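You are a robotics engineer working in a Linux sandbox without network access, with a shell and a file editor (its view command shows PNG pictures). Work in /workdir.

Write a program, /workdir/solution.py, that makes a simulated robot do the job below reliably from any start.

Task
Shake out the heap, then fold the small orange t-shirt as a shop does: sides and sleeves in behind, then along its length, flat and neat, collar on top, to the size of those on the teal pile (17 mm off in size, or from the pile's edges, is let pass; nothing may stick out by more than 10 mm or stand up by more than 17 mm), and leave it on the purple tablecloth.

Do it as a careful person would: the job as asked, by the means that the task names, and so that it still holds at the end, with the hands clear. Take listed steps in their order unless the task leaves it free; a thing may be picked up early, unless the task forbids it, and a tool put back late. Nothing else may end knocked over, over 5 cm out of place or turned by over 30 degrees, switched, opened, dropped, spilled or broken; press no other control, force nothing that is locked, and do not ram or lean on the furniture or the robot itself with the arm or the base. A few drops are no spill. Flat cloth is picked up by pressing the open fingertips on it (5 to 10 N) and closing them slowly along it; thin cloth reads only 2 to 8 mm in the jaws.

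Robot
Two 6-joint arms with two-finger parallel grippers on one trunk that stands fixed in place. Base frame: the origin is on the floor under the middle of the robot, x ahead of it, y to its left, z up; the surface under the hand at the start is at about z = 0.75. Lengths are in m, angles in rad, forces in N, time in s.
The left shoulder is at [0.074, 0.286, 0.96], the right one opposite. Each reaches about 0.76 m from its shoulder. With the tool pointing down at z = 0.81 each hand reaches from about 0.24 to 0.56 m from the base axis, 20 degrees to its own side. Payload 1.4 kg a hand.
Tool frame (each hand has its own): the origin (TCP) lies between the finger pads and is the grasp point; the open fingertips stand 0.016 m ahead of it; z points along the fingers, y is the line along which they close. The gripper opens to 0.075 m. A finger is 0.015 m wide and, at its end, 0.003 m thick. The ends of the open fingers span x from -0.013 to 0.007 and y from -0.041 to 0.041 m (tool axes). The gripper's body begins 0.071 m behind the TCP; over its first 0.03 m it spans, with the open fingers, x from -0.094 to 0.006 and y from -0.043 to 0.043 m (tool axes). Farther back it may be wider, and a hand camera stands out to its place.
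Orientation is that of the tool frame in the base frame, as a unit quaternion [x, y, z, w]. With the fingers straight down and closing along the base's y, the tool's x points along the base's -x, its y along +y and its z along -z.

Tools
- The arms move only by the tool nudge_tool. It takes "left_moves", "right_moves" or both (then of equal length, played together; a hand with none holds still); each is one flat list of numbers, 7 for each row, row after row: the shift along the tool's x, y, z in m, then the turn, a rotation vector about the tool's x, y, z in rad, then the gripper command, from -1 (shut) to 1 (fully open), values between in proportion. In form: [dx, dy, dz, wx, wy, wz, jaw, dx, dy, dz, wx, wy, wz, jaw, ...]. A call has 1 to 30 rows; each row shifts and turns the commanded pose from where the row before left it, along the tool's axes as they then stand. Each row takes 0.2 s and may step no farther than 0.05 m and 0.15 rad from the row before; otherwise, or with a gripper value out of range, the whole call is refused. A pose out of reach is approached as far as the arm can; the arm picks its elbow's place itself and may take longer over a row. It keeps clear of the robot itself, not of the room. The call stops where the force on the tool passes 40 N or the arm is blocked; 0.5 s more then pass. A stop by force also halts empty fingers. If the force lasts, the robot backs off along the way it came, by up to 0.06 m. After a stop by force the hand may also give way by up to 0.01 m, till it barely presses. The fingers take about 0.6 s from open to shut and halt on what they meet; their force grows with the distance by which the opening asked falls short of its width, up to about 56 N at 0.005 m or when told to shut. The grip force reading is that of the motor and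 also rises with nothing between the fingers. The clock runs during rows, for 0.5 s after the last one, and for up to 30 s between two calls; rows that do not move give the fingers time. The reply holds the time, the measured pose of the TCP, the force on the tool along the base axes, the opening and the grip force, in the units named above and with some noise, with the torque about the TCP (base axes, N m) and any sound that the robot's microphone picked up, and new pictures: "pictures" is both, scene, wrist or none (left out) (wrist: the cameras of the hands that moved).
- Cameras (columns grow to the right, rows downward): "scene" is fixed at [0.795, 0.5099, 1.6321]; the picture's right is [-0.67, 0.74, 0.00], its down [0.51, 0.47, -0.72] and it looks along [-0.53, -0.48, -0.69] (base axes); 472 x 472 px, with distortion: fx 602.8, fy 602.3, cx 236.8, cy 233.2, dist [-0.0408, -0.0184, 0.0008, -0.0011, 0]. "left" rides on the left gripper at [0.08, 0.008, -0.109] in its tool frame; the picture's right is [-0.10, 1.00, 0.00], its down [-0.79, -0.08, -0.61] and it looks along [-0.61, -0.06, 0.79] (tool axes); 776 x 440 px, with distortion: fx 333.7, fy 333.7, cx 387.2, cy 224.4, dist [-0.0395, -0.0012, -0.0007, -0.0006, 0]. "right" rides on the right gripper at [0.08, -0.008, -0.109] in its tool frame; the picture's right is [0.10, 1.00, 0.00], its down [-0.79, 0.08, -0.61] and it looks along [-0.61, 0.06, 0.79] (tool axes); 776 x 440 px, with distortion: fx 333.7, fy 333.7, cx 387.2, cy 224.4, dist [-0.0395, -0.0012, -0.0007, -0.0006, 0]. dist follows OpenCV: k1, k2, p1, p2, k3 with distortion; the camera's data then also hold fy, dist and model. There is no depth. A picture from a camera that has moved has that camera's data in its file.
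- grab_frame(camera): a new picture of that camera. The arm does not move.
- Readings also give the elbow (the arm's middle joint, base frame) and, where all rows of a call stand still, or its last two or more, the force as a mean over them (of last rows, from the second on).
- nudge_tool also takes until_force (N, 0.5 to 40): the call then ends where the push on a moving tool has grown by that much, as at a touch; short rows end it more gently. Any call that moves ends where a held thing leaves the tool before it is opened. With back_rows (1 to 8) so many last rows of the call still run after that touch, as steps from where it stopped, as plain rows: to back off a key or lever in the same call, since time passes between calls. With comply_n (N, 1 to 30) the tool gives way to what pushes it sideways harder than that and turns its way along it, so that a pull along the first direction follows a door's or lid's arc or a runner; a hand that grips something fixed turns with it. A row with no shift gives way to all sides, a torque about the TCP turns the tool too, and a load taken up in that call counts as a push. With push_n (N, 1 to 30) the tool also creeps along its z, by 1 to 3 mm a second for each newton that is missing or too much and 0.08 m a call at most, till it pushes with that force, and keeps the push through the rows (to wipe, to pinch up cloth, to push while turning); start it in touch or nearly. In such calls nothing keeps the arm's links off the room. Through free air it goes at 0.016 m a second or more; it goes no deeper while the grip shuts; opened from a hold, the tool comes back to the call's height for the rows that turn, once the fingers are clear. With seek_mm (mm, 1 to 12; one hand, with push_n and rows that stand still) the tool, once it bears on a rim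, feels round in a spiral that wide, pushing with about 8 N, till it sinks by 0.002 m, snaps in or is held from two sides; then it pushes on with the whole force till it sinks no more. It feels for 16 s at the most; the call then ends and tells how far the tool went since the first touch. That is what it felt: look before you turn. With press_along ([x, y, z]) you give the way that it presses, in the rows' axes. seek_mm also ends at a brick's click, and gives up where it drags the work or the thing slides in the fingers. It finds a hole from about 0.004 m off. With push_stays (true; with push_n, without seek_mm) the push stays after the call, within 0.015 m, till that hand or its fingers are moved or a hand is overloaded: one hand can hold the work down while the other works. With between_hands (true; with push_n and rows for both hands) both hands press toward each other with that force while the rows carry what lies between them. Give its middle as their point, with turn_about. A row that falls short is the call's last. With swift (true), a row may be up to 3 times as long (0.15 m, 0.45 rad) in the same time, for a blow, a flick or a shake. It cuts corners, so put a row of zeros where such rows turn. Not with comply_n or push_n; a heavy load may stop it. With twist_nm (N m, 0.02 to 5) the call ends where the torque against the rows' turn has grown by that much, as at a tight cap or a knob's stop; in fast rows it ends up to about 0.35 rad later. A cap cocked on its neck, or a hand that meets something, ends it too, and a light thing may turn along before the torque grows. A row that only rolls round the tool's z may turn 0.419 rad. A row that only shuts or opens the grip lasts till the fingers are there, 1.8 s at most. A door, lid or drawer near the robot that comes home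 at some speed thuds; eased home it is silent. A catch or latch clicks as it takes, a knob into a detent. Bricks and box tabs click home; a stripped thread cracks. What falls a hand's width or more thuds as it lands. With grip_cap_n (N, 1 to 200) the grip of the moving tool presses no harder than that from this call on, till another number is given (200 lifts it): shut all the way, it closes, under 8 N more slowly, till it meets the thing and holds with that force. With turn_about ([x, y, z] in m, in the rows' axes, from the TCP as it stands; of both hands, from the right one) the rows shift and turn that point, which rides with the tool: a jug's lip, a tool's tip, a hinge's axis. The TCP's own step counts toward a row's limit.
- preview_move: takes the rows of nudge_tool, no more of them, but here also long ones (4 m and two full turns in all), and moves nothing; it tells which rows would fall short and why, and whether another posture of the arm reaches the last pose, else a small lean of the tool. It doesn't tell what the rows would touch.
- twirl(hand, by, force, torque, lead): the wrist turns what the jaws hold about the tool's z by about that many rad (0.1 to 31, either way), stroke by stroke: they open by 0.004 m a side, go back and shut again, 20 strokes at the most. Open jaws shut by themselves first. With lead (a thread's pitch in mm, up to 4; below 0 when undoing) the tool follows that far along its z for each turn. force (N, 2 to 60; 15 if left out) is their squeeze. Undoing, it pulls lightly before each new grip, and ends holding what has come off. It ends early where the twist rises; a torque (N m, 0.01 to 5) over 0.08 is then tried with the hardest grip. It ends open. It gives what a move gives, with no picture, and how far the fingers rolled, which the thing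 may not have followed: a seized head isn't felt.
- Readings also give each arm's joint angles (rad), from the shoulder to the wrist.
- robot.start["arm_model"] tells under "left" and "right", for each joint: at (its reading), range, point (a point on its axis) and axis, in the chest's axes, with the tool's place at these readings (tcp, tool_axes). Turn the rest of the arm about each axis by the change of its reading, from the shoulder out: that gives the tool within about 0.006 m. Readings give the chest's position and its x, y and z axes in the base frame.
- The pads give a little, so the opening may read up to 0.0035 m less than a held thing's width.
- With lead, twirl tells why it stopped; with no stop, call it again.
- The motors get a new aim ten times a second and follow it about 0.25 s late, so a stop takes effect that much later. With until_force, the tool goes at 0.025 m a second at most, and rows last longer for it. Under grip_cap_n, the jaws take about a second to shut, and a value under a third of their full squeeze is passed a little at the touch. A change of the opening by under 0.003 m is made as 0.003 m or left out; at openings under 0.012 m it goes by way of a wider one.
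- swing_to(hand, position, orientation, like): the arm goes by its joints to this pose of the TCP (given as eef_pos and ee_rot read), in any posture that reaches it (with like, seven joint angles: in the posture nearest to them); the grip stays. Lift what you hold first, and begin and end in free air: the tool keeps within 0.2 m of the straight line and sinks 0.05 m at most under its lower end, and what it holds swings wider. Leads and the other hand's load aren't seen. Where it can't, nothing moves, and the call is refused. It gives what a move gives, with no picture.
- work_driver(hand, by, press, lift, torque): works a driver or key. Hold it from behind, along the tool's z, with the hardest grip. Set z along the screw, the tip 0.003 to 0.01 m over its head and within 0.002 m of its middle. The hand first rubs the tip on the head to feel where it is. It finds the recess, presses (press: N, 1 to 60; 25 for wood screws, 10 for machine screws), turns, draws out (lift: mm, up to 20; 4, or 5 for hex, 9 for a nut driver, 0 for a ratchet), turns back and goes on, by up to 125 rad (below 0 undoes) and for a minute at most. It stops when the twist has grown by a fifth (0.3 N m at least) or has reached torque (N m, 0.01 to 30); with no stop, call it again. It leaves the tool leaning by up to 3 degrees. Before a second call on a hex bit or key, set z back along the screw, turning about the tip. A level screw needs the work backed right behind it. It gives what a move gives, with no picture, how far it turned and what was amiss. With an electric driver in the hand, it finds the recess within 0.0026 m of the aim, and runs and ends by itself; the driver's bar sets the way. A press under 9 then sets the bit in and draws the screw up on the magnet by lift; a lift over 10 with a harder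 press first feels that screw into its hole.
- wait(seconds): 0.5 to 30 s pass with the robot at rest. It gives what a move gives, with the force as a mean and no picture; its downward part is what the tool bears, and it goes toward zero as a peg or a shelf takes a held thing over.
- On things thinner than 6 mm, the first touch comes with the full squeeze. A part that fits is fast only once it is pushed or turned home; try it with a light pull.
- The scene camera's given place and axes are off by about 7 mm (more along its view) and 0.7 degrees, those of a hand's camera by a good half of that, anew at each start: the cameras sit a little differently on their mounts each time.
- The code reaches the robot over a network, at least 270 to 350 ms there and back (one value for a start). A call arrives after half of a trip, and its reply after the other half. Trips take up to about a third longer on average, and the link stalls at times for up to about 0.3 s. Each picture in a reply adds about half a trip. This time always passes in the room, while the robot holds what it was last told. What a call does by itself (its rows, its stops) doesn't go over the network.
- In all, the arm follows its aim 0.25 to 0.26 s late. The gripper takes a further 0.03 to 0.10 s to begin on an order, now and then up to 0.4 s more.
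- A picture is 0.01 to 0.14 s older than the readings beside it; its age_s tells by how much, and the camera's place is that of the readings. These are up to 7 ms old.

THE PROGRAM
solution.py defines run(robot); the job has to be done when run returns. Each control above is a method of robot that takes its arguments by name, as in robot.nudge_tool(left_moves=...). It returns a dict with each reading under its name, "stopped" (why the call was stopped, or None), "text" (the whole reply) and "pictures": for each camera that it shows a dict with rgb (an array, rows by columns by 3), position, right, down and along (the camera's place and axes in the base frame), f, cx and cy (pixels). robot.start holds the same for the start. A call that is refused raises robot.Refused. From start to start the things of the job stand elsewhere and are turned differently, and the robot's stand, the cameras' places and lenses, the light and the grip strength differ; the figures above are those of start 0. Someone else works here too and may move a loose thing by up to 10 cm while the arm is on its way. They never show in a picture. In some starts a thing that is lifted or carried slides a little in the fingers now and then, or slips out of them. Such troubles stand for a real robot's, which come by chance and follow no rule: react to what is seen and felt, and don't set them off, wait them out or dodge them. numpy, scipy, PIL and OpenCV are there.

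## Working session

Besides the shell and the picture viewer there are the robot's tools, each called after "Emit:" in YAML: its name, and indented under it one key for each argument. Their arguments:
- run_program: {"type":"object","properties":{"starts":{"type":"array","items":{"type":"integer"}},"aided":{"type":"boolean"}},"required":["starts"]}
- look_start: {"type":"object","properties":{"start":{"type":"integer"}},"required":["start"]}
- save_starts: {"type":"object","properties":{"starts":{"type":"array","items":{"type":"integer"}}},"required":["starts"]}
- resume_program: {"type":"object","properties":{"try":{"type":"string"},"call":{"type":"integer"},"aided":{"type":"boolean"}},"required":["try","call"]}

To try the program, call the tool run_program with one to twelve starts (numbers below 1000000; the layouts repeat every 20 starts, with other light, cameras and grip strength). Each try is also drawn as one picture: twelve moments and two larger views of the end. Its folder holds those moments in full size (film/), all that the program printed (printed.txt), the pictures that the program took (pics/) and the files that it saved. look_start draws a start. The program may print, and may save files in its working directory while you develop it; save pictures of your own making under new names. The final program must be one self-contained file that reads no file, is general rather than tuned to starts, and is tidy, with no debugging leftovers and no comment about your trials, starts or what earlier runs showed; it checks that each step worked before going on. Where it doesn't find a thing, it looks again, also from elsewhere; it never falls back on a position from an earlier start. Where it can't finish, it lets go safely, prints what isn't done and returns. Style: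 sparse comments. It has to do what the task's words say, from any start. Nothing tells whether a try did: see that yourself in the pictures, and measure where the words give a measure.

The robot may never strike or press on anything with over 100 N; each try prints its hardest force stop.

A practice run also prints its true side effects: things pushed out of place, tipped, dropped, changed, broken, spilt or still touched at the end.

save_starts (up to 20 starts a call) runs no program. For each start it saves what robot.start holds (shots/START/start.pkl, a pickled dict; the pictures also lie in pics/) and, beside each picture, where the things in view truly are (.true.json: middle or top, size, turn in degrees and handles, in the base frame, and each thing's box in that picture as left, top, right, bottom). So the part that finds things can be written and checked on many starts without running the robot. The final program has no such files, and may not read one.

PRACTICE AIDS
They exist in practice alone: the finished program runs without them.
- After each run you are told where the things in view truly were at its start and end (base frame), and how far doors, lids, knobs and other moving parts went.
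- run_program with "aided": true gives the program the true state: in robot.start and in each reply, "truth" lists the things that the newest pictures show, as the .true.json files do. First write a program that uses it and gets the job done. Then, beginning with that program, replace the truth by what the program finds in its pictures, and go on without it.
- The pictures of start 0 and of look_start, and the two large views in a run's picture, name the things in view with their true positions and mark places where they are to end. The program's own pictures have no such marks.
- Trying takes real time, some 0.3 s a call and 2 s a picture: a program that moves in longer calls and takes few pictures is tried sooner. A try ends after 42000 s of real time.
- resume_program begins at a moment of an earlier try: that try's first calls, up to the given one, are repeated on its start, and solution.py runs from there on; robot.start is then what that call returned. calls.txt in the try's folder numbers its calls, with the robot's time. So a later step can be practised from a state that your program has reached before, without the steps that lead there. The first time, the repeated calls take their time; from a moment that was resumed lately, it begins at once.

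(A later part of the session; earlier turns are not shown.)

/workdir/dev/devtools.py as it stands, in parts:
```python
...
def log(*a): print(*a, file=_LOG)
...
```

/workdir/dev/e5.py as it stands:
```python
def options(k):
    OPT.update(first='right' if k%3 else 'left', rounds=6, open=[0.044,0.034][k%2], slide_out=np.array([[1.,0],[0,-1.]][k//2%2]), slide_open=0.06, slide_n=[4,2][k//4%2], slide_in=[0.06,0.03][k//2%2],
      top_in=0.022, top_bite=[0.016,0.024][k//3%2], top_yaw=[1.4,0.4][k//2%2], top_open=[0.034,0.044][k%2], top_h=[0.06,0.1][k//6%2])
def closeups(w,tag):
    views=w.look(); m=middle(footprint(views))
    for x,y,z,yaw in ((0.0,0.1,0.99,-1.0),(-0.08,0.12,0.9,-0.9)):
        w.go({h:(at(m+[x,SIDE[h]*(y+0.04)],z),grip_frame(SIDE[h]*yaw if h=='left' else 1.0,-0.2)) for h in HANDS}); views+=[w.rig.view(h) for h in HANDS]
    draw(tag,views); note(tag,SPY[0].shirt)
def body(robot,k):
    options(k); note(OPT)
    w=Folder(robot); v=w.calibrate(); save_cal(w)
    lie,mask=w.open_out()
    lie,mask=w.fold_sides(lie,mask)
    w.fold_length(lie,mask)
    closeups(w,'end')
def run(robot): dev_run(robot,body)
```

Emit:
run_program:
  starts: [0,1,2,3,4,5,6,7,8,9,10,11]
  aided: true

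```text
start 0: the program ran to its end; ended at 134 s after 57 calls; force stops 0; side effects: none; picture: runs/011_start0/film.png
truly, at the start (base frame, m): purple tablecloth top [0.48, -0.14, 0.75], turned -90.0 degrees; small orange t-shirt middle [0.365, 0.132, 0.784], its own corners (two of the hem, then the upper outer ends) [[0.435, 0.139, 0.752], [0.377, 0.129, 0.751], [0.331, 0.229, 0.751], [0.417, 0.056, 0.751]], the middle of its top edge [0.277, 0.154, 0.752], 20% lying open
truly, at the end (base frame, m): purple tablecloth top [0.48, -0.14, 0.75], turned -90.0 degrees; small orange t-shirt middle [0.365, 0.132, 0.784], its own corners (two of the hem, then the upper outer ends) [[0.435, 0.139, 0.752], [0.377, 0.129, 0.751], [0.331, 0.229, 0.751], [0.417, 0.056, 0.751]], the middle of its top edge [0.277, 0.154, 0.752], 20% lying open; folded teal t-shirt middle [0.713, 0.12, 0.781], turned -107.0 degrees; folded teal t-shirt middle [0.709, 0.113, 0.76], turned -110.0 degrees

start 1: the program ran to its end; ended at 388 s after 176 calls; force stops 0; side effects: none; picture: runs/011_start1/film.png
truly, at the start (base frame, m): purple tablecloth top [0.48, -0.14, 0.75], turned -90.0 degrees; small orange t-shirt middle [0.365, 0.132, 0.784], its own corners (two of the hem, then the upper outer ends) [[0.435, 0.139, 0.752], [0.377, 0.129, 0.751], [0.331, 0.229, 0.751], [0.417, 0.056, 0.751]], the middle of its top edge [0.277, 0.154, 0.752], 20% lying open; folded teal t-shirt middle [0.711, 0.139, 0.781], turned -102.0 degrees; folded teal t-shirt middle [0.707, 0.128, 0.76], turned -104.0 degrees
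truly, at the end (base frame, m): purple tablecloth top [0.48, -0.14, 0.75], turned -90.0 degrees; small orange t-shirt middle [0.375, -0.184, 0.756], its own corners (two of the hem, then the upper outer ends) [[0.555, -0.016, 0.754], [0.607, -0.32, 0.755], [0.309, -0.428, 0.763], [0.235, 0.038, 0.765]], the middle of its top edge [0.353, -0.173, 0.756], 71% lying open; bagged beige trousers middle [0.652, -0.673, 0.779], turned -103.0 degrees; folded sarong middle [0.653, -0.674, 0.759], turned -103.0 degrees
truly, parts that move: perfume bottle trigger turns from 0 (shut) to 16 (open) degrees: -0 at the start, -0 to -0 on the way, -0 at the end

start 2: the program ran to its end; ended at 351 s after 164 calls; force stops 0; side effects: none; picture: runs/011_start2/film.png
truly, at the start (base frame, m): purple tablecloth top [0.48, -0.14, 0.75], turned -90.0 degrees; small orange t-shirt middle [0.365, 0.132, 0.784], its own corners (two of the hem, then the upper outer ends) [[0.435, 0.139, 0.752], [0.377, 0.129, 0.751], [0.331, 0.229, 0.751], [0.417, 0.056, 0.751]], the middle of its top edge [0.277, 0.154, 0.752], 20% lying open; folded teal t-shirt middle [0.711, 0.134, 0.781], turned -94.0 degrees; folded teal t-shirt middle [0.709, 0.122, 0.76], turned -96.0 degrees
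truly, at the end (base frame, m): purple tablecloth top [0.48, -0.14, 0.75], turned -90.0 degrees; small orange t-shirt middle [0.379, -0.212, 0.76], its own corners (two of the hem, then the upper outer ends) [[0.232, -0.011, 0.759], [0.491, -0.015, 0.763], [0.544, -0.261, 0.751], [0.226, -0.371, 0.754]], the middle of its top edge [0.371, -0.226, 0.756], 59% lying open
truly, parts that move: perfume bottle trigger turns from 0 (shut) to 16 (open) degrees: -0 at the start, -0 to -0 on the way, -0 at the end

start 3: the program ran to its end; ended at 126 s after 57 calls; force stops 0; side effects: none; picture: runs/011_start3/film.png
truly, at the start (base frame, m): purple tablecloth top [0.48, -0.14, 0.75], turned -90.0 degrees; small orange t-shirt middle [0.365, 0.132, 0.784], its own corners (two of the hem, then the upper outer ends) [[0.435, 0.139, 0.752], [0.377, 0.129, 0.751], [0.331, 0.229, 0.751], [0.417, 0.056, 0.751]], the middle of its top edge [0.277, 0.154, 0.752], 20% lying open; folded teal t-shirt middle [0.702, 0.141, 0.781], turned -97.0 degrees; folded teal t-shirt middle [0.7, 0.127, 0.76], turned -99.0 degrees
truly, at the end (base frame, m): purple tablecloth top [0.48, -0.14, 0.75], turned -90.0 degrees; small orange t-shirt middle [0.365, 0.132, 0.784], its own corners (two of the hem, then the upper outer ends) [[0.435, 0.139, 0.752], [0.377, 0.129, 0.751], [0.331, 0.229, 0.751], [0.417, 0.056, 0.751]], the middle of its top edge [0.277, 0.154, 0.752], 20% lying open; folded teal t-shirt middle [0.702, 0.141, 0.781], turned -97.0 degrees; folded teal t-shirt middle [0.7, 0.127, 0.76], turned -99.0 degrees

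start 4: the program ran to its end; ended at 379 s after 165 calls; force stops 1, the hardest at 40 N; side effects: none; picture: runs/011_start4/film.png
truly, at the start (base frame, m): purple tablecloth top [0.48, -0.14, 0.75], turned -90.0 degrees; small orange t-shirt middle [0.375, 0.148, 0.784], its own corners (two of the hem, then the upper outer ends) [[0.305, 0.14, 0.752], [0.363, 0.151, 0.751], [0.409, 0.051, 0.751], [0.323, 0.224, 0.751]], the middle of its top edge [0.463, 0.126, 0.752], 19% lying open; folded teal t-shirt middle [0.686, 0.072, 0.781], turned -62.0 degrees; folded teal t-shirt middle [0.688, 0.06, 0.76], turned -64.0 degrees
truly, at the end (base frame, m): purple tablecloth top [0.48, -0.14, 0.75], turned -90.0 degrees; small orange t-shirt middle [0.344, -0.203, 0.757], its own corners (two of the hem, then the upper outer ends) [[0.237, 0.047, 0.755], [0.431, -0.15, 0.769], [0.271, -0.458, 0.755], [0.529, -0.07, 0.757]], the middle of its top edge [0.453, -0.325, 0.752], 64% lying open; bagged beige trousers middle [0.652, -0.673, 0.779], turned -103.0 degrees; folded sarong middle [0.653, -0.674, 0.759], turned -103.0 degrees
truly, parts that move: perfume bottle trigger turns from 0 (shut) to 16 (open) degrees: -0 at the start, -0 to -0 on the way, -0 at the end

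start 5: the program ran to its end; ended at 355 s after 152 calls; force stops 0; side effects: none; picture: runs/011_start5/film.png
truly, at the start (base frame, m): purple tablecloth top [0.48, -0.14, 0.75], turned -90.0 degrees; small orange t-shirt middle [0.365, 0.132, 0.784], its own corners (two of the hem, then the upper outer ends) [[0.435, 0.139, 0.752], [0.377, 0.129, 0.751], [0.331, 0.229, 0.751], [0.417, 0.056, 0.751]], the middle of its top edge [0.277, 0.154, 0.752], 20% lying open; folded teal t-shirt middle [0.661, 0.133, 0.781], turned -110.0 degrees; folded teal t-shirt middle [0.656, 0.129, 0.76], turned -113.0 degrees
truly, at the end (base frame, m): purple tablecloth top [0.48, -0.14, 0.75], turned -90.0 degrees; small orange t-shirt middle [0.362, -0.196, 0.757], its own corners (two of the hem, then the upper outer ends) [[0.452, -0.23, 0.759], [0.278, -0.434, 0.753], [0.548, -0.316, 0.758], [0.243, 0.001, 0.751]], the middle of its top edge [0.459, -0.079, 0.754], 58% lying open; folded teal t-shirt middle [0.656, 0.129, 0.76], turned -113.0 degrees; folded teal t-shirt middle [0.661, 0.133, 0.781], turned -110.0 degrees; bagged beige trousers middle [0.652, -0.673, 0.779], turned -103.0 degrees; folded sarong middle [0.653, -0.674, 0.759], turned -103.0 degrees
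truly, parts that move: perfume bottle trigger turns from 0 (shut) to 16 (open) degrees: -0 at the start, -0 to -0 on the way, -0 at the end

start 6: the program ran to its end; ended at 412 s after 189 calls; force stops 0; side effects: none; picture: runs/011_start6/film.png
truly, at the start (base frame, m): purple tablecloth top [0.48, -0.14, 0.75], turned -90.0 degrees; small orange t-shirt middle [0.375, 0.148, 0.784], its own corners (two of the hem, then the upper outer ends) [[0.305, 0.14, 0.752], [0.363, 0.151, 0.751], [0.409, 0.051, 0.751], [0.323, 0.224, 0.751]], the middle of its top edge [0.463, 0.126, 0.752], 19% lying open; folded teal t-shirt middle [0.664, 0.122, 0.781], turned -77.0 degrees; folded teal t-shirt middle [0.666, 0.12, 0.76], turned -79.0 degrees
truly, at the end (base frame, m): purple tablecloth top [0.48, -0.14, 0.75], turned -90.0 degrees; small orange t-shirt middle [0.336, -0.192, 0.762], its own corners (two of the hem, then the upper outer ends) [[0.224, 0.038, 0.76], [0.456, -0.131, 0.762], [0.301, -0.433, 0.762], [0.448, -0.163, 0.76]], the middle of its top edge [0.341, -0.335, 0.751], 35% lying open; bagged beige trousers middle [0.652, -0.673, 0.779], turned -103.0 degrees; folded teal t-shirt middle [0.666, 0.12, 0.76], turned -79.0 degrees; folded sarong middle [0.653, -0.674, 0.759], turned -103.0 degrees; folded teal t-shirt middle [0.664, 0.122, 0.781], turned -77.0 degrees; open laundry bag middle [0.665, -0.677, 0.771]

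start 7: the program ran to its end; ended at 410 s after 178 calls; force stops 0; side effects: none; picture: runs/011_start7/film.png
truly, at the start (base frame, m): purple tablecloth top [0.48, -0.14, 0.75], turned -90.0 degrees; small orange t-shirt middle [0.365, 0.132, 0.784], its own corners (two of the hem, then the upper outer ends) [[0.435, 0.139, 0.752], [0.377, 0.129, 0.751], [0.331, 0.229, 0.751], [0.417, 0.056, 0.751]], the middle of its top edge [0.277, 0.154, 0.752], 20% lying open; folded teal t-shirt middle [0.683, 0.124, 0.781], turned -74.0 degrees; folded teal t-shirt middle [0.685, 0.122, 0.76], turned -77.0 degrees
truly, at the end (base frame, m): purple tablecloth top [0.48, -0.14, 0.75], turned -90.0 degrees; small orange t-shirt middle [0.373, -0.193, 0.756], its own corners (two of the hem, then the upper outer ends) [[0.559, -0.037, 0.752], [0.6, -0.33, 0.756], [0.304, -0.443, 0.761], [0.266, 0.045, 0.758]], the middle of its top edge [0.351, -0.189, 0.756], 72% lying open; bagged beige trousers middle [0.652, -0.673, 0.779], turned -103.0 degrees; folded sarong middle [0.653, -0.674, 0.759], turned -103.0 degrees; open laundry bag middle [0.665, -0.677, 0.771]; folded teal t-shirt middle [0.685, 0.122, 0.76], turned -77.0 degrees; folded teal t-shirt middle [0.683, 0.124, 0.781], turned -74.0 degrees
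truly, parts that move: perfume bottle trigger turns from 0 (shut) to 16 (open) degrees: -0 at the start, -0 to -0 on the way, -0 at the end

start 8: the program ran to its end; ended at 391 s after 173 calls; force stops 0; side effects: none; picture: runs/011_start8/film.png
truly, at the start (base frame, m): purple tablecloth top [0.48, -0.14, 0.75], turned -90.0 degrees; small orange t-shirt middle [0.375, 0.148, 0.784], its own corners (two of the hem, then the upper outer ends) [[0.305, 0.14, 0.752], [0.363, 0.151, 0.751], [0.409, 0.051, 0.751], [0.323, 0.224, 0.751]], the middle of its top edge [0.463, 0.126, 0.752], 19% lying open
truly, at the end (base frame, m): purple tablecloth top [0.48, -0.14, 0.75], turned -90.0 degrees; small orange t-shirt middle [0.31, -0.204, 0.76], its own corners (two of the hem, then the upper outer ends) [[0.275, 0.011, 0.752], [0.32, -0.005, 0.752], [0.423, -0.329, 0.751], [0.465, -0.262, 0.764]], the middle of its top edge [0.255, -0.406, 0.756], 44% lying open

start 9: the program ran to its end; ended at 126 s after 57 calls; force stops 0; side effects: none; picture: runs/011_start9/film.png
truly, at the start (base frame, m): purple tablecloth top [0.48, -0.14, 0.75], turned -90.0 degrees; small orange t-shirt middle [0.365, 0.132, 0.784], its own corners (two of the hem, then the upper outer ends) [[0.435, 0.139, 0.752], [0.377, 0.129, 0.751], [0.331, 0.229, 0.751], [0.417, 0.056, 0.751]], the middle of its top edge [0.277, 0.154, 0.752], 20% lying open; folded teal t-shirt middle [0.658, 0.125, 0.781], turned -64.0 degrees; folded teal t-shirt middle [0.661, 0.115, 0.76], turned -66.0 degrees
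truly, at the end (base frame, m): purple tablecloth top [0.48, -0.14, 0.75], turned -90.0 degrees; small orange t-shirt middle [0.365, 0.132, 0.784], its own corners (two of the hem, then the upper outer ends) [[0.435, 0.139, 0.752], [0.377, 0.129, 0.751], [0.331, 0.229, 0.751], [0.417, 0.056, 0.751]], the middle of its top edge [0.277, 0.154, 0.752], 20% lying open; folded teal t-shirt middle [0.658, 0.125, 0.781], turned -64.0 degrees; folded teal t-shirt middle [0.661, 0.115, 0.76], turned -66.0 degrees

start 10: the program ran to its end; ended at 372 s after 161 calls; force stops 0; side effects: none; picture: runs/011_start10/film.png
truly, at the start (base frame, m): purple tablecloth top [0.48, -0.14, 0.75], turned -90.0 degrees; small orange t-shirt middle [0.375, 0.148, 0.784], its own corners (two of the hem, then the upper outer ends) [[0.305, 0.14, 0.752], [0.363, 0.151, 0.751], [0.409, 0.051, 0.751], [0.323, 0.224, 0.751]], the middle of its top edge [0.463, 0.126, 0.752], 19% lying open; folded teal t-shirt middle [0.661, 0.094, 0.781], turned -106.0 degrees; folded teal t-shirt middle [0.657, 0.086, 0.76], turned -109.0 degrees
truly, at the end (base frame, m): purple tablecloth top [0.48, -0.14, 0.75], turned -90.0 degrees; small orange t-shirt middle [0.35, -0.196, 0.757], its own corners (two of the hem, then the upper outer ends) [[0.413, -0.139, 0.763], [0.25, 0.036, 0.76], [0.546, -0.081, 0.756], [0.26, -0.426, 0.765]], the middle of its top edge [0.462, -0.324, 0.752], 63% lying open; folded teal t-shirt middle [0.655, 0.092, 0.781], turned -107.0 degrees; folded teal t-shirt middle [0.657, 0.086, 0.76], turned -109.0 degrees; bagged beige trousers middle [0.652, -0.673, 0.779], turned -103.0 degrees; folded sarong middle [0.653, -0.674, 0.759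], turned -103.0 degrees; open laundry bag middle [0.665, -0.677, 0.771]
truly, parts that move: perfume bottle trigger turns from 0 (shut) to 16 (open) degrees: -0 at the start, -0 to -0 on the way, -0 at the end

start 11: the program ran to its end; ended at 336 s after 139 calls; force stops 0; side effects: tee child is still touched; picture: runs/011_start11/film.png
truly, at the start (base frame, m): purple tablecloth top [0.48, -0.14, 0.75], turned -90.0 degrees; small orange t-shirt middle [0.375, 0.148, 0.784], its own corners (two of the hem, then the upper outer ends) [[0.305, 0.14, 0.752], [0.363, 0.151, 0.751], [0.409, 0.051, 0.751], [0.323, 0.224, 0.751]], the middle of its top edge [0.463, 0.126, 0.752], 19% lying open; folded teal t-shirt middle [0.669, 0.161, 0.781], turned -76.0 degrees; folded teal t-shirt middle [0.671, 0.159, 0.76], turned -79.0 degrees
truly, at the end (base frame, m): purple tablecloth top [0.48, -0.14, 0.75], turned -90.0 degrees; small orange t-shirt middle [0.388, -0.158, 0.756], its own corners (two of the hem, then the upper outer ends) [[0.266, 0.006, 0.756], [0.484, 0.081, 0.753], [0.62, -0.19, 0.753], [0.221, -0.319, 0.767]], the middle of its top edge [0.439, -0.346, 0.77], 84% lying open; folded teal t-shirt middle [0.671, 0.159, 0.76], turned -79.0 degrees; folded teal t-shirt middle [0.669, 0.161, 0.781], turned -76.0 degrees; perfume spray bottle middle [0.929, -0.407, 0.779], turned 173.0 degrees
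truly, parts that move: perfume bottle trigger turns from 0 (shut) to 16 (open) degrees: -0 at the start, -0 to -0 on the way, -0 at the end
```

```bash
cd /workdir/dev; cat > sm.sh <<'E'
#!/bin/bash
cd /workdir/runs; for d in $(ls -d $1_start* | sort -V); do echo -n "== ${d#*start}: "; grep -E "^(${2:-SETBACK|span|look|again|END|[A-Za-z.]*Error|[a-z_.]*Setback})" $d/log.txt | sed -E 's/np.float64//g; s/ \[[^]]*\]$//; s/creased True/C/; s/creased False/F/; s/ print False//; s/print True/P/' | cut -c1-${3:-90} | tr '\n' ';'; echo; done
E
chmod +x sm.sh; ./sm.sh 011
```

```text
== 0: look 0.499 C;SETBACK the shirt is no longer where it was seen;look 0.496 C;SETBACK the shirt is no longer where it was seen;look 0.502 C;SETBACK the shirt is no longer where it was seen;look 0.504 C;SETBACK the shirt is no longer where it was seen;look 0.508 C;SETBACK the shirt is no longer where it was seen;look 0.501 C;SETBACK the shirt is no longer where it was seen;END cpu 28;
== 1: look 0.36 C;span 0.414;look 0.915 C;look 0.846 C P;span 0.484;look 0.825 C;span 0.471;look 0.802 C;span 0.512;look 0.928 C P;span 0.452;END cpu 32;
== 2: look 0.507 C;span 0.401;look 0.569 C;span 0.461;look 0.561 C P;span 0.44;look 0.85 C;span 0.488;look 0.911 C;span 0.44;look 0.909 C;END cpu 28;
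== 3: look 0.485 C;SETBACK the shirt is no longer where it was seen;look 0.489 C;SETBACK the shirt is no longer where it was seen;look 0.499 C;SETBACK the shirt is no longer where it was seen;look 0.495 C;SETBACK the shirt is no longer where it was seen;look 0.5 C;SETBACK the shirt is no longer where it was seen;look 0.488 C;SETBACK the shirt is no longer where it was seen;END cpu 27;
== 4: look 0.575 C;span 0.478;look 0.953 C;look 0.832 F;SETBACK stopped in row 1 (left hand): the force on the tool passed its limit at 40 N (the ;look 0.742 C;span 0.458;look 0.933 C;look 0.796 C;span 0.497;END cpu 36;
== 5: look 0.531 C;SETBACK stopped in row 4 (right hand): the held thing left the tool; the commanded pose is;look 0.526 C;span 0.342;look 0.841 C;look 0.906 C P;look 0.819 C;span 0.482;look 0.824 C;span 0.445;END cpu 32;
== 6: look 0.535 C;span 0.466;look 0.961 C P;look 0.8 F P;span 0.466;look 0.784 C;span 0.497;look 0.652 C;span 0.474;look 0.599 C;span 0.459;END cpu 35;
== 7: look 0.514 C;span 0.396;look 0.867 C;look 0.837 C P;span 0.47;look 0.734 C;span 0.465;look 0.828 C;span 0.503;look 0.904 C P;span 0.482;END cpu 34;
== 8: look 0.549 C;span 0.478;look 0.941 C;look 0.904 C;span 0.489;look 0.938 C;look 0.797 C;span 0.459;look 0.88 C;span 0.411;END cpu 32;
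== 9: look 0.485 C;SETBACK the shirt is no longer where it was seen;look 0.483 C;SETBACK the shirt is no longer where it was seen;look 0.484 C;SETBACK the shirt is no longer where it was seen;look 0.48 C;SETBACK the shirt is no longer where it was seen;look 0.487 C;SETBACK the shirt is no longer where it was seen;look 0.486 C;SETBACK the shirt is no longer where it was seen;END cpu 25;
== 10: look 0.566 C;span 0.475;look 0.953 C;look 0.799 C;span 0.517;look 0.961 C;look 0.851 C;look 0.843 C P;span 0.52;END cpu 35;
== 11: look 0.537 C;span 0.47;look 0.936 C;look 0.732 C;span 0.497;look 0.919 C;look 0.857 F P;look 0.879 F;SETBACK stopped in row 3 (right hand): the held thing left the tool; the commanded pose is;END cpu 29;
```

```bash
cd /workdir; ls; ls runs | tail -20; cd dev; wc -l m_*.py e5.py devtools.py; cat build.sh sm.sh tl.py
```

```text
__pycache__
dev
pics
runs
shots
solution.py
start0
008_start9
009_start0
009_start1
009_start2
010_start0
010_start1
010_start2
010_start3
011_start0
011_start1
011_start10
011_start11
011_start2
011_start3
011_start4
011_start5
011_start6
011_start7
011_start8
011_start9
  156 m_cam.py
   81 m_fold.py
  141 m_hands.py
   95 m_kin.py
   96 m_map.py
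  119 m_open.py
  179 m_rig.py
   96 m_shape.py
   16 e5.py
   59 devtools.py
 1038 total
#!/bin/bash
cd /workdir/dev; cat m_kin.py m_cam.py m_rig.py m_map.py $(ls m_shape.py 2>/dev/null) m_hands.py m_open.py $(ls m_fold.py 2>/dev/null) > lib.py
cat lib.py devtools.py $1 > ../solution.py; python3 -m py_compile ../solution.py; date
#!/bin/bash
cd /workdir/runs; for d in $(ls -d $1_start* | sort -V); do echo -n "== ${d#*start}: "; grep -E "^(${2:-SETBACK|span|look|again|END|[A-Za-z.]*Error|[a-z_.]*Setback})" $d/log.txt | sed -E 's/np.float64//g; s/ \[[^]]*\]$//; s/creased True/C/; s/creased False/F/; s/ print False//; s/print True/P/' | cut -c1-${3:-90} | tr '\n' ';'; echo; done
#!/usr/bin/env python3
import sys,glob,numpy as np
from PIL import Image
from vis import tile
n=int(sys.argv[1]); sc=float(sys.argv[2])
fs=[f for a in sys.argv[3:] for f in sorted(glob.glob('/workdir/runs/'+a))]
ims=[np.array(Image.open(f).convert('RGB')) for f in fs]
ims=[i[55:,40:500] if i.shape[:2]==(400,540) else i for i in ims]
tile(ims,n,'/workdir/pics/a.png',sc); print(len(fs))
```

```bash
cd /workdir/dev; cat m_kin.py m_cam.py m_rig.py
```

```text
import itertools

import cv2
import numpy as np
from scipy import ndimage, sparse
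from scipy.optimize import least_squares, minimize
from scipy.spatial import cKDTree
from scipy.spatial.transform import Rotation

HANDS = ("left", "right")
SIDE = {"left": 1, "right": -1}
OTHER = {"left": "right", "right": "left"}
DOWN = np.diag([-1.0, 1.0, -1.0])
UP = np.array([0.0, 0.0, 1.0])
TIP = 0.016
OPT = {}  # DEV


def unit(v):
    return np.asarray(v, float) / max(np.linalg.norm(v), 1e-9)


def turn(vector):
    return cv2.Rodrigues(np.asarray(vector, float))[0]


def turn_of(matrix):
    return Rotation.from_matrix(matrix).as_rotvec()


def across(v):
    return np.array([-v[1], v[0]])


def heading(v):
    return np.arctan2(v[1], v[0])


def wrap(angle):
    return (angle + np.pi) % (2 * np.pi) - np.pi


def at(xy, z):
    return np.array([xy[0], xy[1], z], float)


class Arm:
    """Geometry of one arm. Postures are (yaw, shoulder, elbow, pitch, swivel, roll)."""

    def __init__(self, model, chest):
        used = [i for i, axis in enumerate(model["axis"]) if any(axis)]
        self.used = used
        self.axes = np.array([unit(model["axis"][i]) for i in used])
        self.points = np.array(model["point"])[used] + chest
        self.tcp = np.array(model["tcp"]) + chest
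        self.tool = Rotation.from_matrix(np.array(model["tool_axes"]).T).as_matrix()
        self.zero = np.array(model["at"])[used]
        self.limits = np.array(model["range"])[used]
        square = np.array([0, 0, np.pi / 2, 0, np.pi / 2, 0])
        self.tcp, self.tool, self.points, self.axes = self.chain(square)
        self.zero = square
        self.signs = np.sign(self.axes.sum(axis=1))
        wrist = np.array([self.points[4, 0], *self.points[5, 1:]])
        self.wrist_to_tcp = self.tool.T @ (self.tcp - wrist)
        self.links = [complex(*(b - a)[[0, 2]]) for a, b in zip(self.points[:4], [*self.points[1:4], wrist])]
        self.base = self.points[0, :2]

    def chain(self, q):
        rot, shift, points, axes = np.eye(3), np.zeros(3), [], []
        for axis, point, angle in zip(self.axes, self.points, q - self.zero):
            points.append(rot @ point + shift)
            axes.append(rot @ axis)
            rot = rot @ turn(axis * angle)
            shift = points[-1] - rot @ point
        return rot @ self.tcp + shift, rot @ self.tool, np.array(points), np.array(axes)

    def solve(self, p, rot):
        """The posture for a pose, and how far the elbow then is from straight."""
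        wrist = p - rot @ self.wrist_to_tcp
        yaw = heading(wrist[:2] - self.base)
        m = turn(-yaw * UP) @ rot @ self.tool.T
        pitch = np.arctan2(-m[2, 0], m[0, 0])
        hip, upper, fore, hand = self.links
        goal = complex(np.linalg.norm(wrist[:2] - self.base), wrist[2] - self.points[0, 2])
        goal -= hip + hand * np.exp(-1j * pitch)
        cos_bend = (abs(goal) ** 2 - abs(upper) ** 2 - abs(fore) ** 2) / (2 * abs(upper * fore))
        bend = np.arccos(np.clip(cos_bend, -1, 1))
        elbow = bend - np.angle(upper / fore)
        shoulder = np.angle((upper + fore * np.exp(-1j * elbow)) / goal)
        swivel, roll = np.arcsin(np.clip(m[1, 0], -1, 1)), np.arctan2(-m[1, 2], m[1, 1])
        return self.zero + self.signs * [yaw, shoulder, elbow, wrap(pitch - shoulder - elbow), swivel, roll], bend

    def reaches(self, p, rot, margin=0.06):
        q, bend = self.solve(p, rot)
        return bend > 0.2 + 3 * margin and np.all((q > self.limits[:, 0] + margin) & (q < self.limits[:, 1] - margin))


TABLE = 0.75
SHUT_FINGERS = np.array([[170, 440], [190, 350], [258, 335], [272, 285], [362, 172], [410, 172], [502, 285],
                         [516, 335], [600, 365], [620, 440]])
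OPEN_FINGERS = np.array([[170, 440], [110, 350], [160, 260], [620, 260], [680, 345], [620, 440]])


class Flex:
    """How far an arm and its camera truly are from the readings: joint offsets, sag, play and the camera's mount."""

    SPREAD = np.array([0.01] * 3 + [0.04] * 3 + [0.002, 0.003, 0.01, 0.01] + [0.003] * 4 + [0.005] * 3 + [0.003] * 3)

    def __init__(self, arm):
        self.arm = arm
        self.values = np.zeros(len(self.SPREAD))

    def joint_terms(self, q):
        _, rot, points, axes = self.arm.chain(q)
        centres = np.array([points[1:3].mean(0), points[2:4].mean(0), points[4], points[5], points[5] + 0.05 * rot[:, 2]])
        weights = np.outer([12, 9, 4.5, 4, 6], -UP)
        torque = np.array([np.cross(centres[j - 1:] - points[j], weights[j - 1:]).sum(0) @ axes[j] for j in range(1, 5)])
        loaded = np.eye(6)[:, 1:5]
        return np.c_[np.eye(6), loaded * torque, loaded * np.tanh(torque / 0.1)]

    def motion(self, q):
        """Rotation and shift that take what is read at posture q to where it truly is."""
        p0, rot0 = self.arm.chain(q)[:2]
        p1, rot1 = self.arm.chain(q + self.joint_terms(q) @ self.values[:-6])[:2]
        return rot1 @ rot0.T, p1 - rot1 @ rot0.T @ p0

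    def camera(self, q, position, axes):
        tool = self.arm.chain(q)[1]
        rot, shift = self.motion(q)
        return rot @ (position + tool @ self.values[-3:]) + shift, rot @ turn(tool @ self.values[-6:-3]) @ axes

    def camera_slopes(self, q, position):
        _, tool, points, axes = self.arm.chain(q)
        return np.c_[np.c_[axes, np.cross(axes, position - points)].T @ self.joint_terms(q), np.kron(np.eye(2), tool)]


class View:
    """A hand camera's picture with the camera's corrected place."""

    def __init__(self, picture, hand, q, width, flex):
        self.rgb, self.hand, self.q, self.flex = np.asarray(picture["rgb"], np.uint8), hand, q, flex
        self.matrix = np.array([[picture["f"], 0, picture["cx"]], [0, picture.get("fy", picture["f"]), picture["cy"]], [0, 0, 1]])
        self.dist = np.array(picture.get("dist", np.zeros(5)), float)
        axes = np.array([picture["right"], picture["down"], picture["along"]]).T
        self.read = np.array(picture["position"]), Rotation.from_matrix(axes).as_matrix()
        fingers = SHUT_FINGERS if width < 0.012 else OPEN_FINGERS
        self.free = cv2.fillPoly(np.ones(self.rgb.shape[:2], np.uint8), [fingers], 0)
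        self.place(np.zeros(6))

    def place(self, extra):
        position, axes = self.flex.camera(self.q, *self.read)
        self.position, self.axes = position + extra[3:], turn(extra[:3]) @ axes

    def rays(self, pixels):
        flat = cv2.undistortPoints(np.reshape(pixels, (-1, 1, 2)).astype(float), self.matrix, self.dist)[:, 0]
        rays = np.c_[flat, np.ones(len(flat))]
        return rays / np.linalg.norm(rays, axis=1, keepdims=True)

    def pixels(self, points):
        local = (points - self.position) @ self.axes
        x, y = (local[..., i] / np.maximum(local[..., 2], 1e-3) for i in (0, 1))
        r = np.minimum(x * x + y * y, 3.5)
        k1, k2, p1, p2, k3 = self.dist
        gain = 1 + r * (k1 + r * (k2 + r * k3)) + np.clip(2 * (p1 * y + p2 * x), -0.1, 0.1)
        return np.stack([(x * gain + p2 * r) * self.matrix[0, 0] + self.matrix[0, 2],
                         (y * gain + p1 * r) * self.matrix[1, 1] + self.matrix[1, 2]], axis=-1)

    def sample(self, image, points):
        pixels = np.clip(self.pixels(points), -9, 9999).astype(np.float32)
        return cv2.remap(image.astype(np.float32), pixels, None, cv2.INTER_LINEAR)


def is_purple(rgb):
    r, g, b = np.moveaxis(cv2.GaussianBlur(rgb.astype(np.float32), (0, 0), 1.5) + 2, -1, 0)
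    return (b > 1.25 * g) & (r > 0.8 * g) & (r * b > 1.6 * g * g) & (r < 2.2 * g) & (b > 30)


def features(view):
    grey = np.log(view.rgb.mean(axis=2, dtype=np.float32) + 8)
    detail = cv2.GaussianBlur(grey, (0, 0), 0.8) - cv2.GaussianBlur(grey, (0, 0), 10)
    detail /= np.sqrt(cv2.GaussianBlur(detail ** 2, (0, 0), 10)) + 0.004
    sift = cv2.SIFT_create(2000, contrastThreshold=0.02, enable_precise_upscale=True)
    keys, codes = sift.detectAndCompute(np.clip(128 + 45 * detail, 0, 255).astype(np.uint8), view.free)
    pixels = np.array([k.pt for k in keys])
    room = ndimage.distance_transform_edt(is_purple(view.rgb))[tuple(pixels.astype(int).T[::-1])]
    on_table = room > np.array([4 + 1.5 * k.size for k in keys])
    return view.rays(pixels), np.sqrt(codes / codes.sum(axis=1, keepdims=True)), on_table


def match_views(views):
    """Pairs of rays that show the same spot: view numbers, rays, and whether the spot is on the tablecloth."""
    found = [features(view) for view in views]
    rng, rows = np.random.default_rng(0), []
    for i, j in zip(*np.triu_indices(len(views), 1)):
        (rays_i, codes_i, table_i), (rays_j, codes_j, table_j) = found[i], found[j]
        likeness = codes_i @ codes_j.T
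        own, other = np.arange(len(likeness)), likeness.argmax(axis=1)
        best = likeness[own, other]
        mutual = best >= likeness.max(axis=0)[other]
        likeness[own, other] = 0
        own = own[mutual & (1 - best < 0.65 * (1 - likeness.max(axis=1)))]
        if len(own) < 12:
            continue
        a, b = rays_i[own], rays_j[other[own]]
        agree = cv2.findEssentialMat(a[:, :2] / a[:, 2:], b[:, :2] / b[:, 2:], np.eye(3), cv2.RANSAC, 0.999, 0.006)[1]
        if agree is None or agree.sum() < 10:
            continue
        own = rng.permutation(own[agree[:, 0] > 0])
        flat = table_i[own] & table_j[other[own]]
        rows += [(i, j, *rays_i[k], *rays_j[other[k]], kind) for kind in (0, 1) for k in own[flat == kind][:40]]
    rows = np.reshape(rows, (-1, 9))
    return rows[:, :2].astype(int), rows[:, 2:8].reshape(-1, 2, 3), rows[:, 8] > 0


def ray_misses(rays, origins, on_table):
    """In pixels: how far two rays pass each other, and how far from the table top they meet."""
    a, b, base = rays[:, 0], rays[:, 1], origins[:, 1] - origins[:, 0]
    apart = np.sum(np.cross(a, b) * base, 1) / np.sqrt(np.sum(np.cross(base, a) ** 2 + np.cross(base, b) ** 2, 1) + 1e-5)
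    towards = a * ((TABLE - origins[:, 0, 2]) / np.minimum(a[:, 2], -0.1))[:, None] - base
    along = np.cross(np.cross(base, b), b)
    off = np.sum(towards * along, 1) / np.linalg.norm(towards, axis=1) / (np.linalg.norm(along, axis=1) + 0.003)
    return 330 * np.r_[apart, 0.7 * off[on_table]]


def calibrate(views, flex):
    """Fits both arms' Flex so that all views agree; returns the number of spots that then match."""
    pairs, rays, on_table = match_views(views)
    rows = np.r_[pairs, pairs[on_table]]
    size = len(Flex.SPREAD)
    spread = np.r_[Flex.SPREAD, Flex.SPREAD, np.tile([0.0015] * 3 + [0.0005] * 3, len(views))]
    slopes = np.c_[np.zeros((6 * len(views), 2 * size)), np.eye(6 * len(views))]
    for i, view in enumerate(views):
        first = size * HANDS.index(view.hand)
        slopes[6 * i:6 * i + 6, first:first + size] = view.flex.camera_slopes(view.q, view.position)
    values = np.zeros(len(spread))
    for scale in (30, 15, 8, 4, 2, 1.5, 1, 1, 0.7, 0.7, 0.7, 0.7, 0.7):
        flex["left"].values, flex["right"].values = values[:2 * size].reshape(2, size).copy()
        for view, extra in zip(views, values[2 * size:].reshape(-1, 6)):
            view.place(extra)
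        world = np.einsum("nkij,nkj->nki", np.array([v.axes for v in views])[pairs], rays)
        origins = np.array([v.position for v in views])[pairs]
        misses = ray_misses(world, origins, on_table)
        jacobian = np.zeros((len(misses), 6 * len(views)))
        for k, nudge in enumerate(1e-6 * np.eye(6).reshape(6, 2, 3)):
            column = 6 * rows[:, k // 3] + k % 3
            for offset, moved in ((0, (world + np.cross(nudge, world), origins)), (3, (world, origins + nudge))):
                jacobian[np.arange(len(rows)), column + offset] = 1e6 * (ray_misses(*moved, on_table) - misses)
        jacobian = jacobian @ slopes * spread
        weighted = jacobian.T / (1 + (misses / scale) ** 2)
        values -= spread * np.linalg.solve(weighted @ jacobian + np.eye(len(spread)), weighted @ misses + values / spread)
    return int(np.sum(np.abs(misses) < 1.5))


HAND_BALLS = np.array([[x, side * y, z, radius] for side in (1, -1) for x, y, z, radius in (
    [-0.005, 0.018, 0, 0.012], [-0.025, 0.018, -0.04, 0.022], [-0.005, 0.025, -0.087, 0.02], [-0.078, 0.022, -0.083, 0.021],
    [-0.044, 0.006, -0.12, 0.036], [-0.046, 0.003, -0.183, 0.05], [0.078, 0.008, -0.119, 0.016])])
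BODY_BOXES = np.array([[[-1, -0.43, 0.75], [0.172, 0.43, 0.885]], [[-1, -0.35, 0.75], [0.12, 0.35, 1.02]]])


class Setback(Exception):
    """A step did not work; the hands have to let go and look again."""


def grip_frame(yaw, lean=0.0):
    """Fingers down, the hand's camera facing along yaw, the fingertips leaning that way."""
    return turn(yaw * UP) @ turn([0, -lean, 0]) @ DOWN


def yaw_of(rot):
    return heading(-across(rot[:2, 1]))


def jaw_for(width):
    return float(np.clip(2 * width / 0.075 - 1, -1, 1))


def body_gap(p, rot):
    centres = (p + HAND_BALLS[:, :3] @ rot.T)[:, None]
    return np.min(np.linalg.norm(centres - np.clip(centres, BODY_BOXES[:, 0], BODY_BOXES[:, 1]), axis=2) - HAND_BALLS[:, 3:])


def between(a, b, share):
    return a[0] + (b[0] - a[0]) * share, a[1] @ turn(turn_of(a[1].T @ b[1]) * share)


def distance(a, b):
    return np.linalg.norm(a[0] - b[0]), np.arccos(np.clip((np.sum(a[1] * b[1]) - 1) / 2, -1, 1))


class Rig:
    """Moves both arms through true poses in the base frame."""

    def __init__(self, robot):
        self.robot = robot
        self.state = robot.start
        self.arms = {h: Arm(self.state["arm_model"][h], self.state["chest position"]) for h in HANDS}
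        self.flex = {h: Flex(self.arms[h]) for h in HANDS}
        self.jaw = {h: jaw_for(self.width(h)) if self.width(h) > 0.012 else -1.0 for h in HANDS}
        self.aim, self.sent = {}, {}
        self.take_readings(HANDS)

    def reading(self, hand):
        return np.array(self.state[hand + "_eef_pos"]), Rotation.from_quat(self.state[hand + "_ee_rot"]).as_matrix()

    def joints(self, hand):
        return np.array(self.state[hand + "_joint angles"])[self.arms[hand].used]

    def width(self, hand):
        return self.state[hand + "_width"]

    def pose(self, hand):
        (p, rot), (error, shift) = self.reading(hand), self.flex[hand].motion(self.joints(hand))
        return error @ p + shift, error @ rot

    def take_readings(self, hands):
        for hand in hands:
            self.aim[hand], self.sent[hand] = self.pose(hand), self.reading(hand)

    def view(self, hand):
        picture = self.state["pictures"].get(hand) or self.robot.grab_frame(camera=hand)["pictures"][hand]
        return View(picture, hand, self.joints(hand), self.width(hand), self.flex[hand])

    def row(self, hand, p, rot, jaw, longest):
        still = p is self.aim[hand][0] and rot is self.aim[hand][1]
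        self.aim[hand], self.jaw[hand] = (p, rot), jaw
        if still:
            return [0.0] * 6 + [jaw]
        flex, q = self.flex[hand], self.arms[hand].solve(p, rot)[0]
        error, shift = flex.motion(q - flex.joint_terms(q) @ flex.values[:-6])
        old, new = self.sent[hand], (error.T @ (p - shift), error.T @ rot)
        length, angle = distance(old, new)
        self.sent[hand] = new = between(old, new, min(1, longest / max(length, angle / 3, 1e-9)))
        return [float(x) for x in np.round([*old[1].T @ (new[0] - old[0]), *turn_of(old[1].T @ new[1]), jaw], 6)]

    def play(self, paths, **options):
        """Runs rows of (position, rotation, jaw)."""
        count = max(map(len, paths.values()))
        longest = 0.149 if options.get("swift") else 0.0498
        for first in range(0, count, 30):
            moves = {h + "_moves": [x for i in range(first, min(count, first + 30))
                                    for x in self.row(h, *path[min(i, len(path) - 1)], longest)]
                     for h, path in paths.items()}
            self.state = self.robot.nudge_tool(**moves, **options)
            length, angle = np.max([distance(self.reading(h), self.sent[h]) for h in paths], axis=0)
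            trouble = self.state["stopped"] or ("short by" in self.state["text"] and "a pose was out of reach")
            if not trouble and "push_n" not in options and (length > 0.035 or angle > 0.15):
                trouble = "a hand did not follow"
            if trouble or "push_n" in options:
                self.take_readings(paths)
            if trouble:
                raise Setback(trouble)

    def can(self, hand, p, rot, margin=0.06):
        return self.arms[hand].reaches(p, rot, margin) and body_gap(p, rot) > 0.008 + 0.1 * margin

    def arms_gap(self, poses):
        balls = []
        for hand, (p, rot) in poses.items():
            joints = self.arms[hand].chain(self.arms[hand].solve(p, rot)[0])[2]
            links = np.r_[np.linspace(joints[2], joints[3], 6), joints[4:5]]
            balls.append(np.r_[np.c_[links, [0.038] * 6 + [0.047]], np.c_[p + HAND_BALLS[:, :3] @ rot.T, HAND_BALLS[:, 3]]])
        return np.min(np.linalg.norm(balls[0][:, None, :3] - balls[1][:, :3], axis=2) - balls[0][:, 3:] - balls[1][:, 3])

    def reachable(self, hand, p, rot):
        """The given rotation, changed just enough for the arm to reach p."""
        outward = heading(p[:2] - self.arms[hand].base)
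        axis = turn(outward * UP) @ [0, -1, 0]
        for share in np.linspace(0, 1, 11):
            base = between((p, rot), (p, grip_frame(outward)), share)[1]
            for lean in np.radians(sorted(range(-40, 130, 2), key=abs)):
                if self.can(hand, p, turn(axis * lean) @ base):
                    return turn(axis * lean) @ base
        raise Setback(f"the {hand} hand cannot reach {np.round(p, 2)}")

    def blend(self, hand, a, b, shares):
        """Poses along a straight line, the wrist turning the way round that its limits allow."""
        base = self.arms[hand].base
        outward = np.array([heading(p[:2] - base) for p, _ in (a, b)])
        angles = Rotation.from_matrix([turn(-o * UP) @ rot @ DOWN for o, (_, rot) in zip(outward, (a, b))]).as_euler("YXZ")
        angles[:, 2] += outward
        for share in shares:
            p = a[0] + (b[0] - a[0]) * share
            out = heading(p[:2] - base) * UP
            yield p, turn(out) @ Rotation.from_euler("YXZ", [1 - share, share] @ angles - out).as_matrix() @ DOWN

    def follow(self, tracks, step, jaws=None, **options):
        """Thins out finely sampled poses to rows of at most the given step and runs them."""
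        limit = np.array([step, 0.42 if options.get("swift") else 0.14])
        paths = {h: [self.aim[h]] for h in tracks}

        def stride(i):
            return np.max([distance(track[i], paths[h][-1]) / limit for h, track in tracks.items()])

        count = len(next(iter(tracks.values())))
        for i in range(count):
            if i == count - 1 or stride(i + 1) > 1:
                parts = max(1, int(np.ceil(stride(i))))
                for hand, track in tracks.items():
                    paths[hand] += [between(paths[hand][-1], track[i], (k + 1) / parts) for k in range(parts)]
        jaws = {**self.jaw, **(jaws or {})}
        self.play({h: [(*pose, jaws[h]) for pose in path[1:]] for h, path in paths.items()}, **options)

    def move(self, ways, step=0.048, jaws=None, **options):
        """Straight lines through each hand's waypoints (position, wished rotation), in step with each other."""
        ways = {h: [self.aim[h]] + [(p, self.reachable(h, p, rot)) for p, rot in way] for h, way in ways.items()}
        tracks = {h: [] for h in ways}
        for k in range(1, len(next(iter(ways.values())))):
            span = max(np.dot(distance(way[k - 1], way[k]), [1, 0.3]) for way in ways.values())
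            for hand, way in ways.items():
                for p, rot in self.blend(hand, way[k - 1], way[k], np.linspace(0, 1, 2 + int(8 * span / step))[1:]):
                    tracks[hand].append((p, rot if self.can(hand, p, rot, 0.02) else self.reachable(hand, p, rot)))
        self.follow(tracks, step, jaws, **options)

    def swing(self, postures, jaws=None):
        """Goes by the joints, never lower than the way's lower end; one arm goes first where they would meet."""
        tracks = {h: [self.aim[h]] * 120 for h in HANDS}
        for hand, goal in postures.items():
            arm = self.arms[hand]
            track = [arm.chain(q)[:2] for q in np.linspace(arm.solve(*self.aim[hand])[0], goal, 120)]
            floor = min(track[0][0][2], track[-1][0][2])
            tracks[hand] = [(at(p, max(p[2], floor)), rot) for p, rot in track]
        best, widest = tracks, -np.inf
        for lead in (0, 50, -50, 120, -120)[:4 * len(postures) - 3]:
            timed = {h: t[:1] * max(0, -SIDE[h] * lead) + t + t[-1:] * max(0, SIDE[h] * lead) for h, t in tracks.items()}
            gap = min(self.arms_gap({h: t[i] for h, t in timed.items()}) for i in range(10, 115 + abs(lead), 5))
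            if gap > widest + 0.003:
                best, widest = timed, gap
            if widest > 0.03:
                break
        self.follow({h: best[h][1:] for h in postures}, 0.048, jaws)
```

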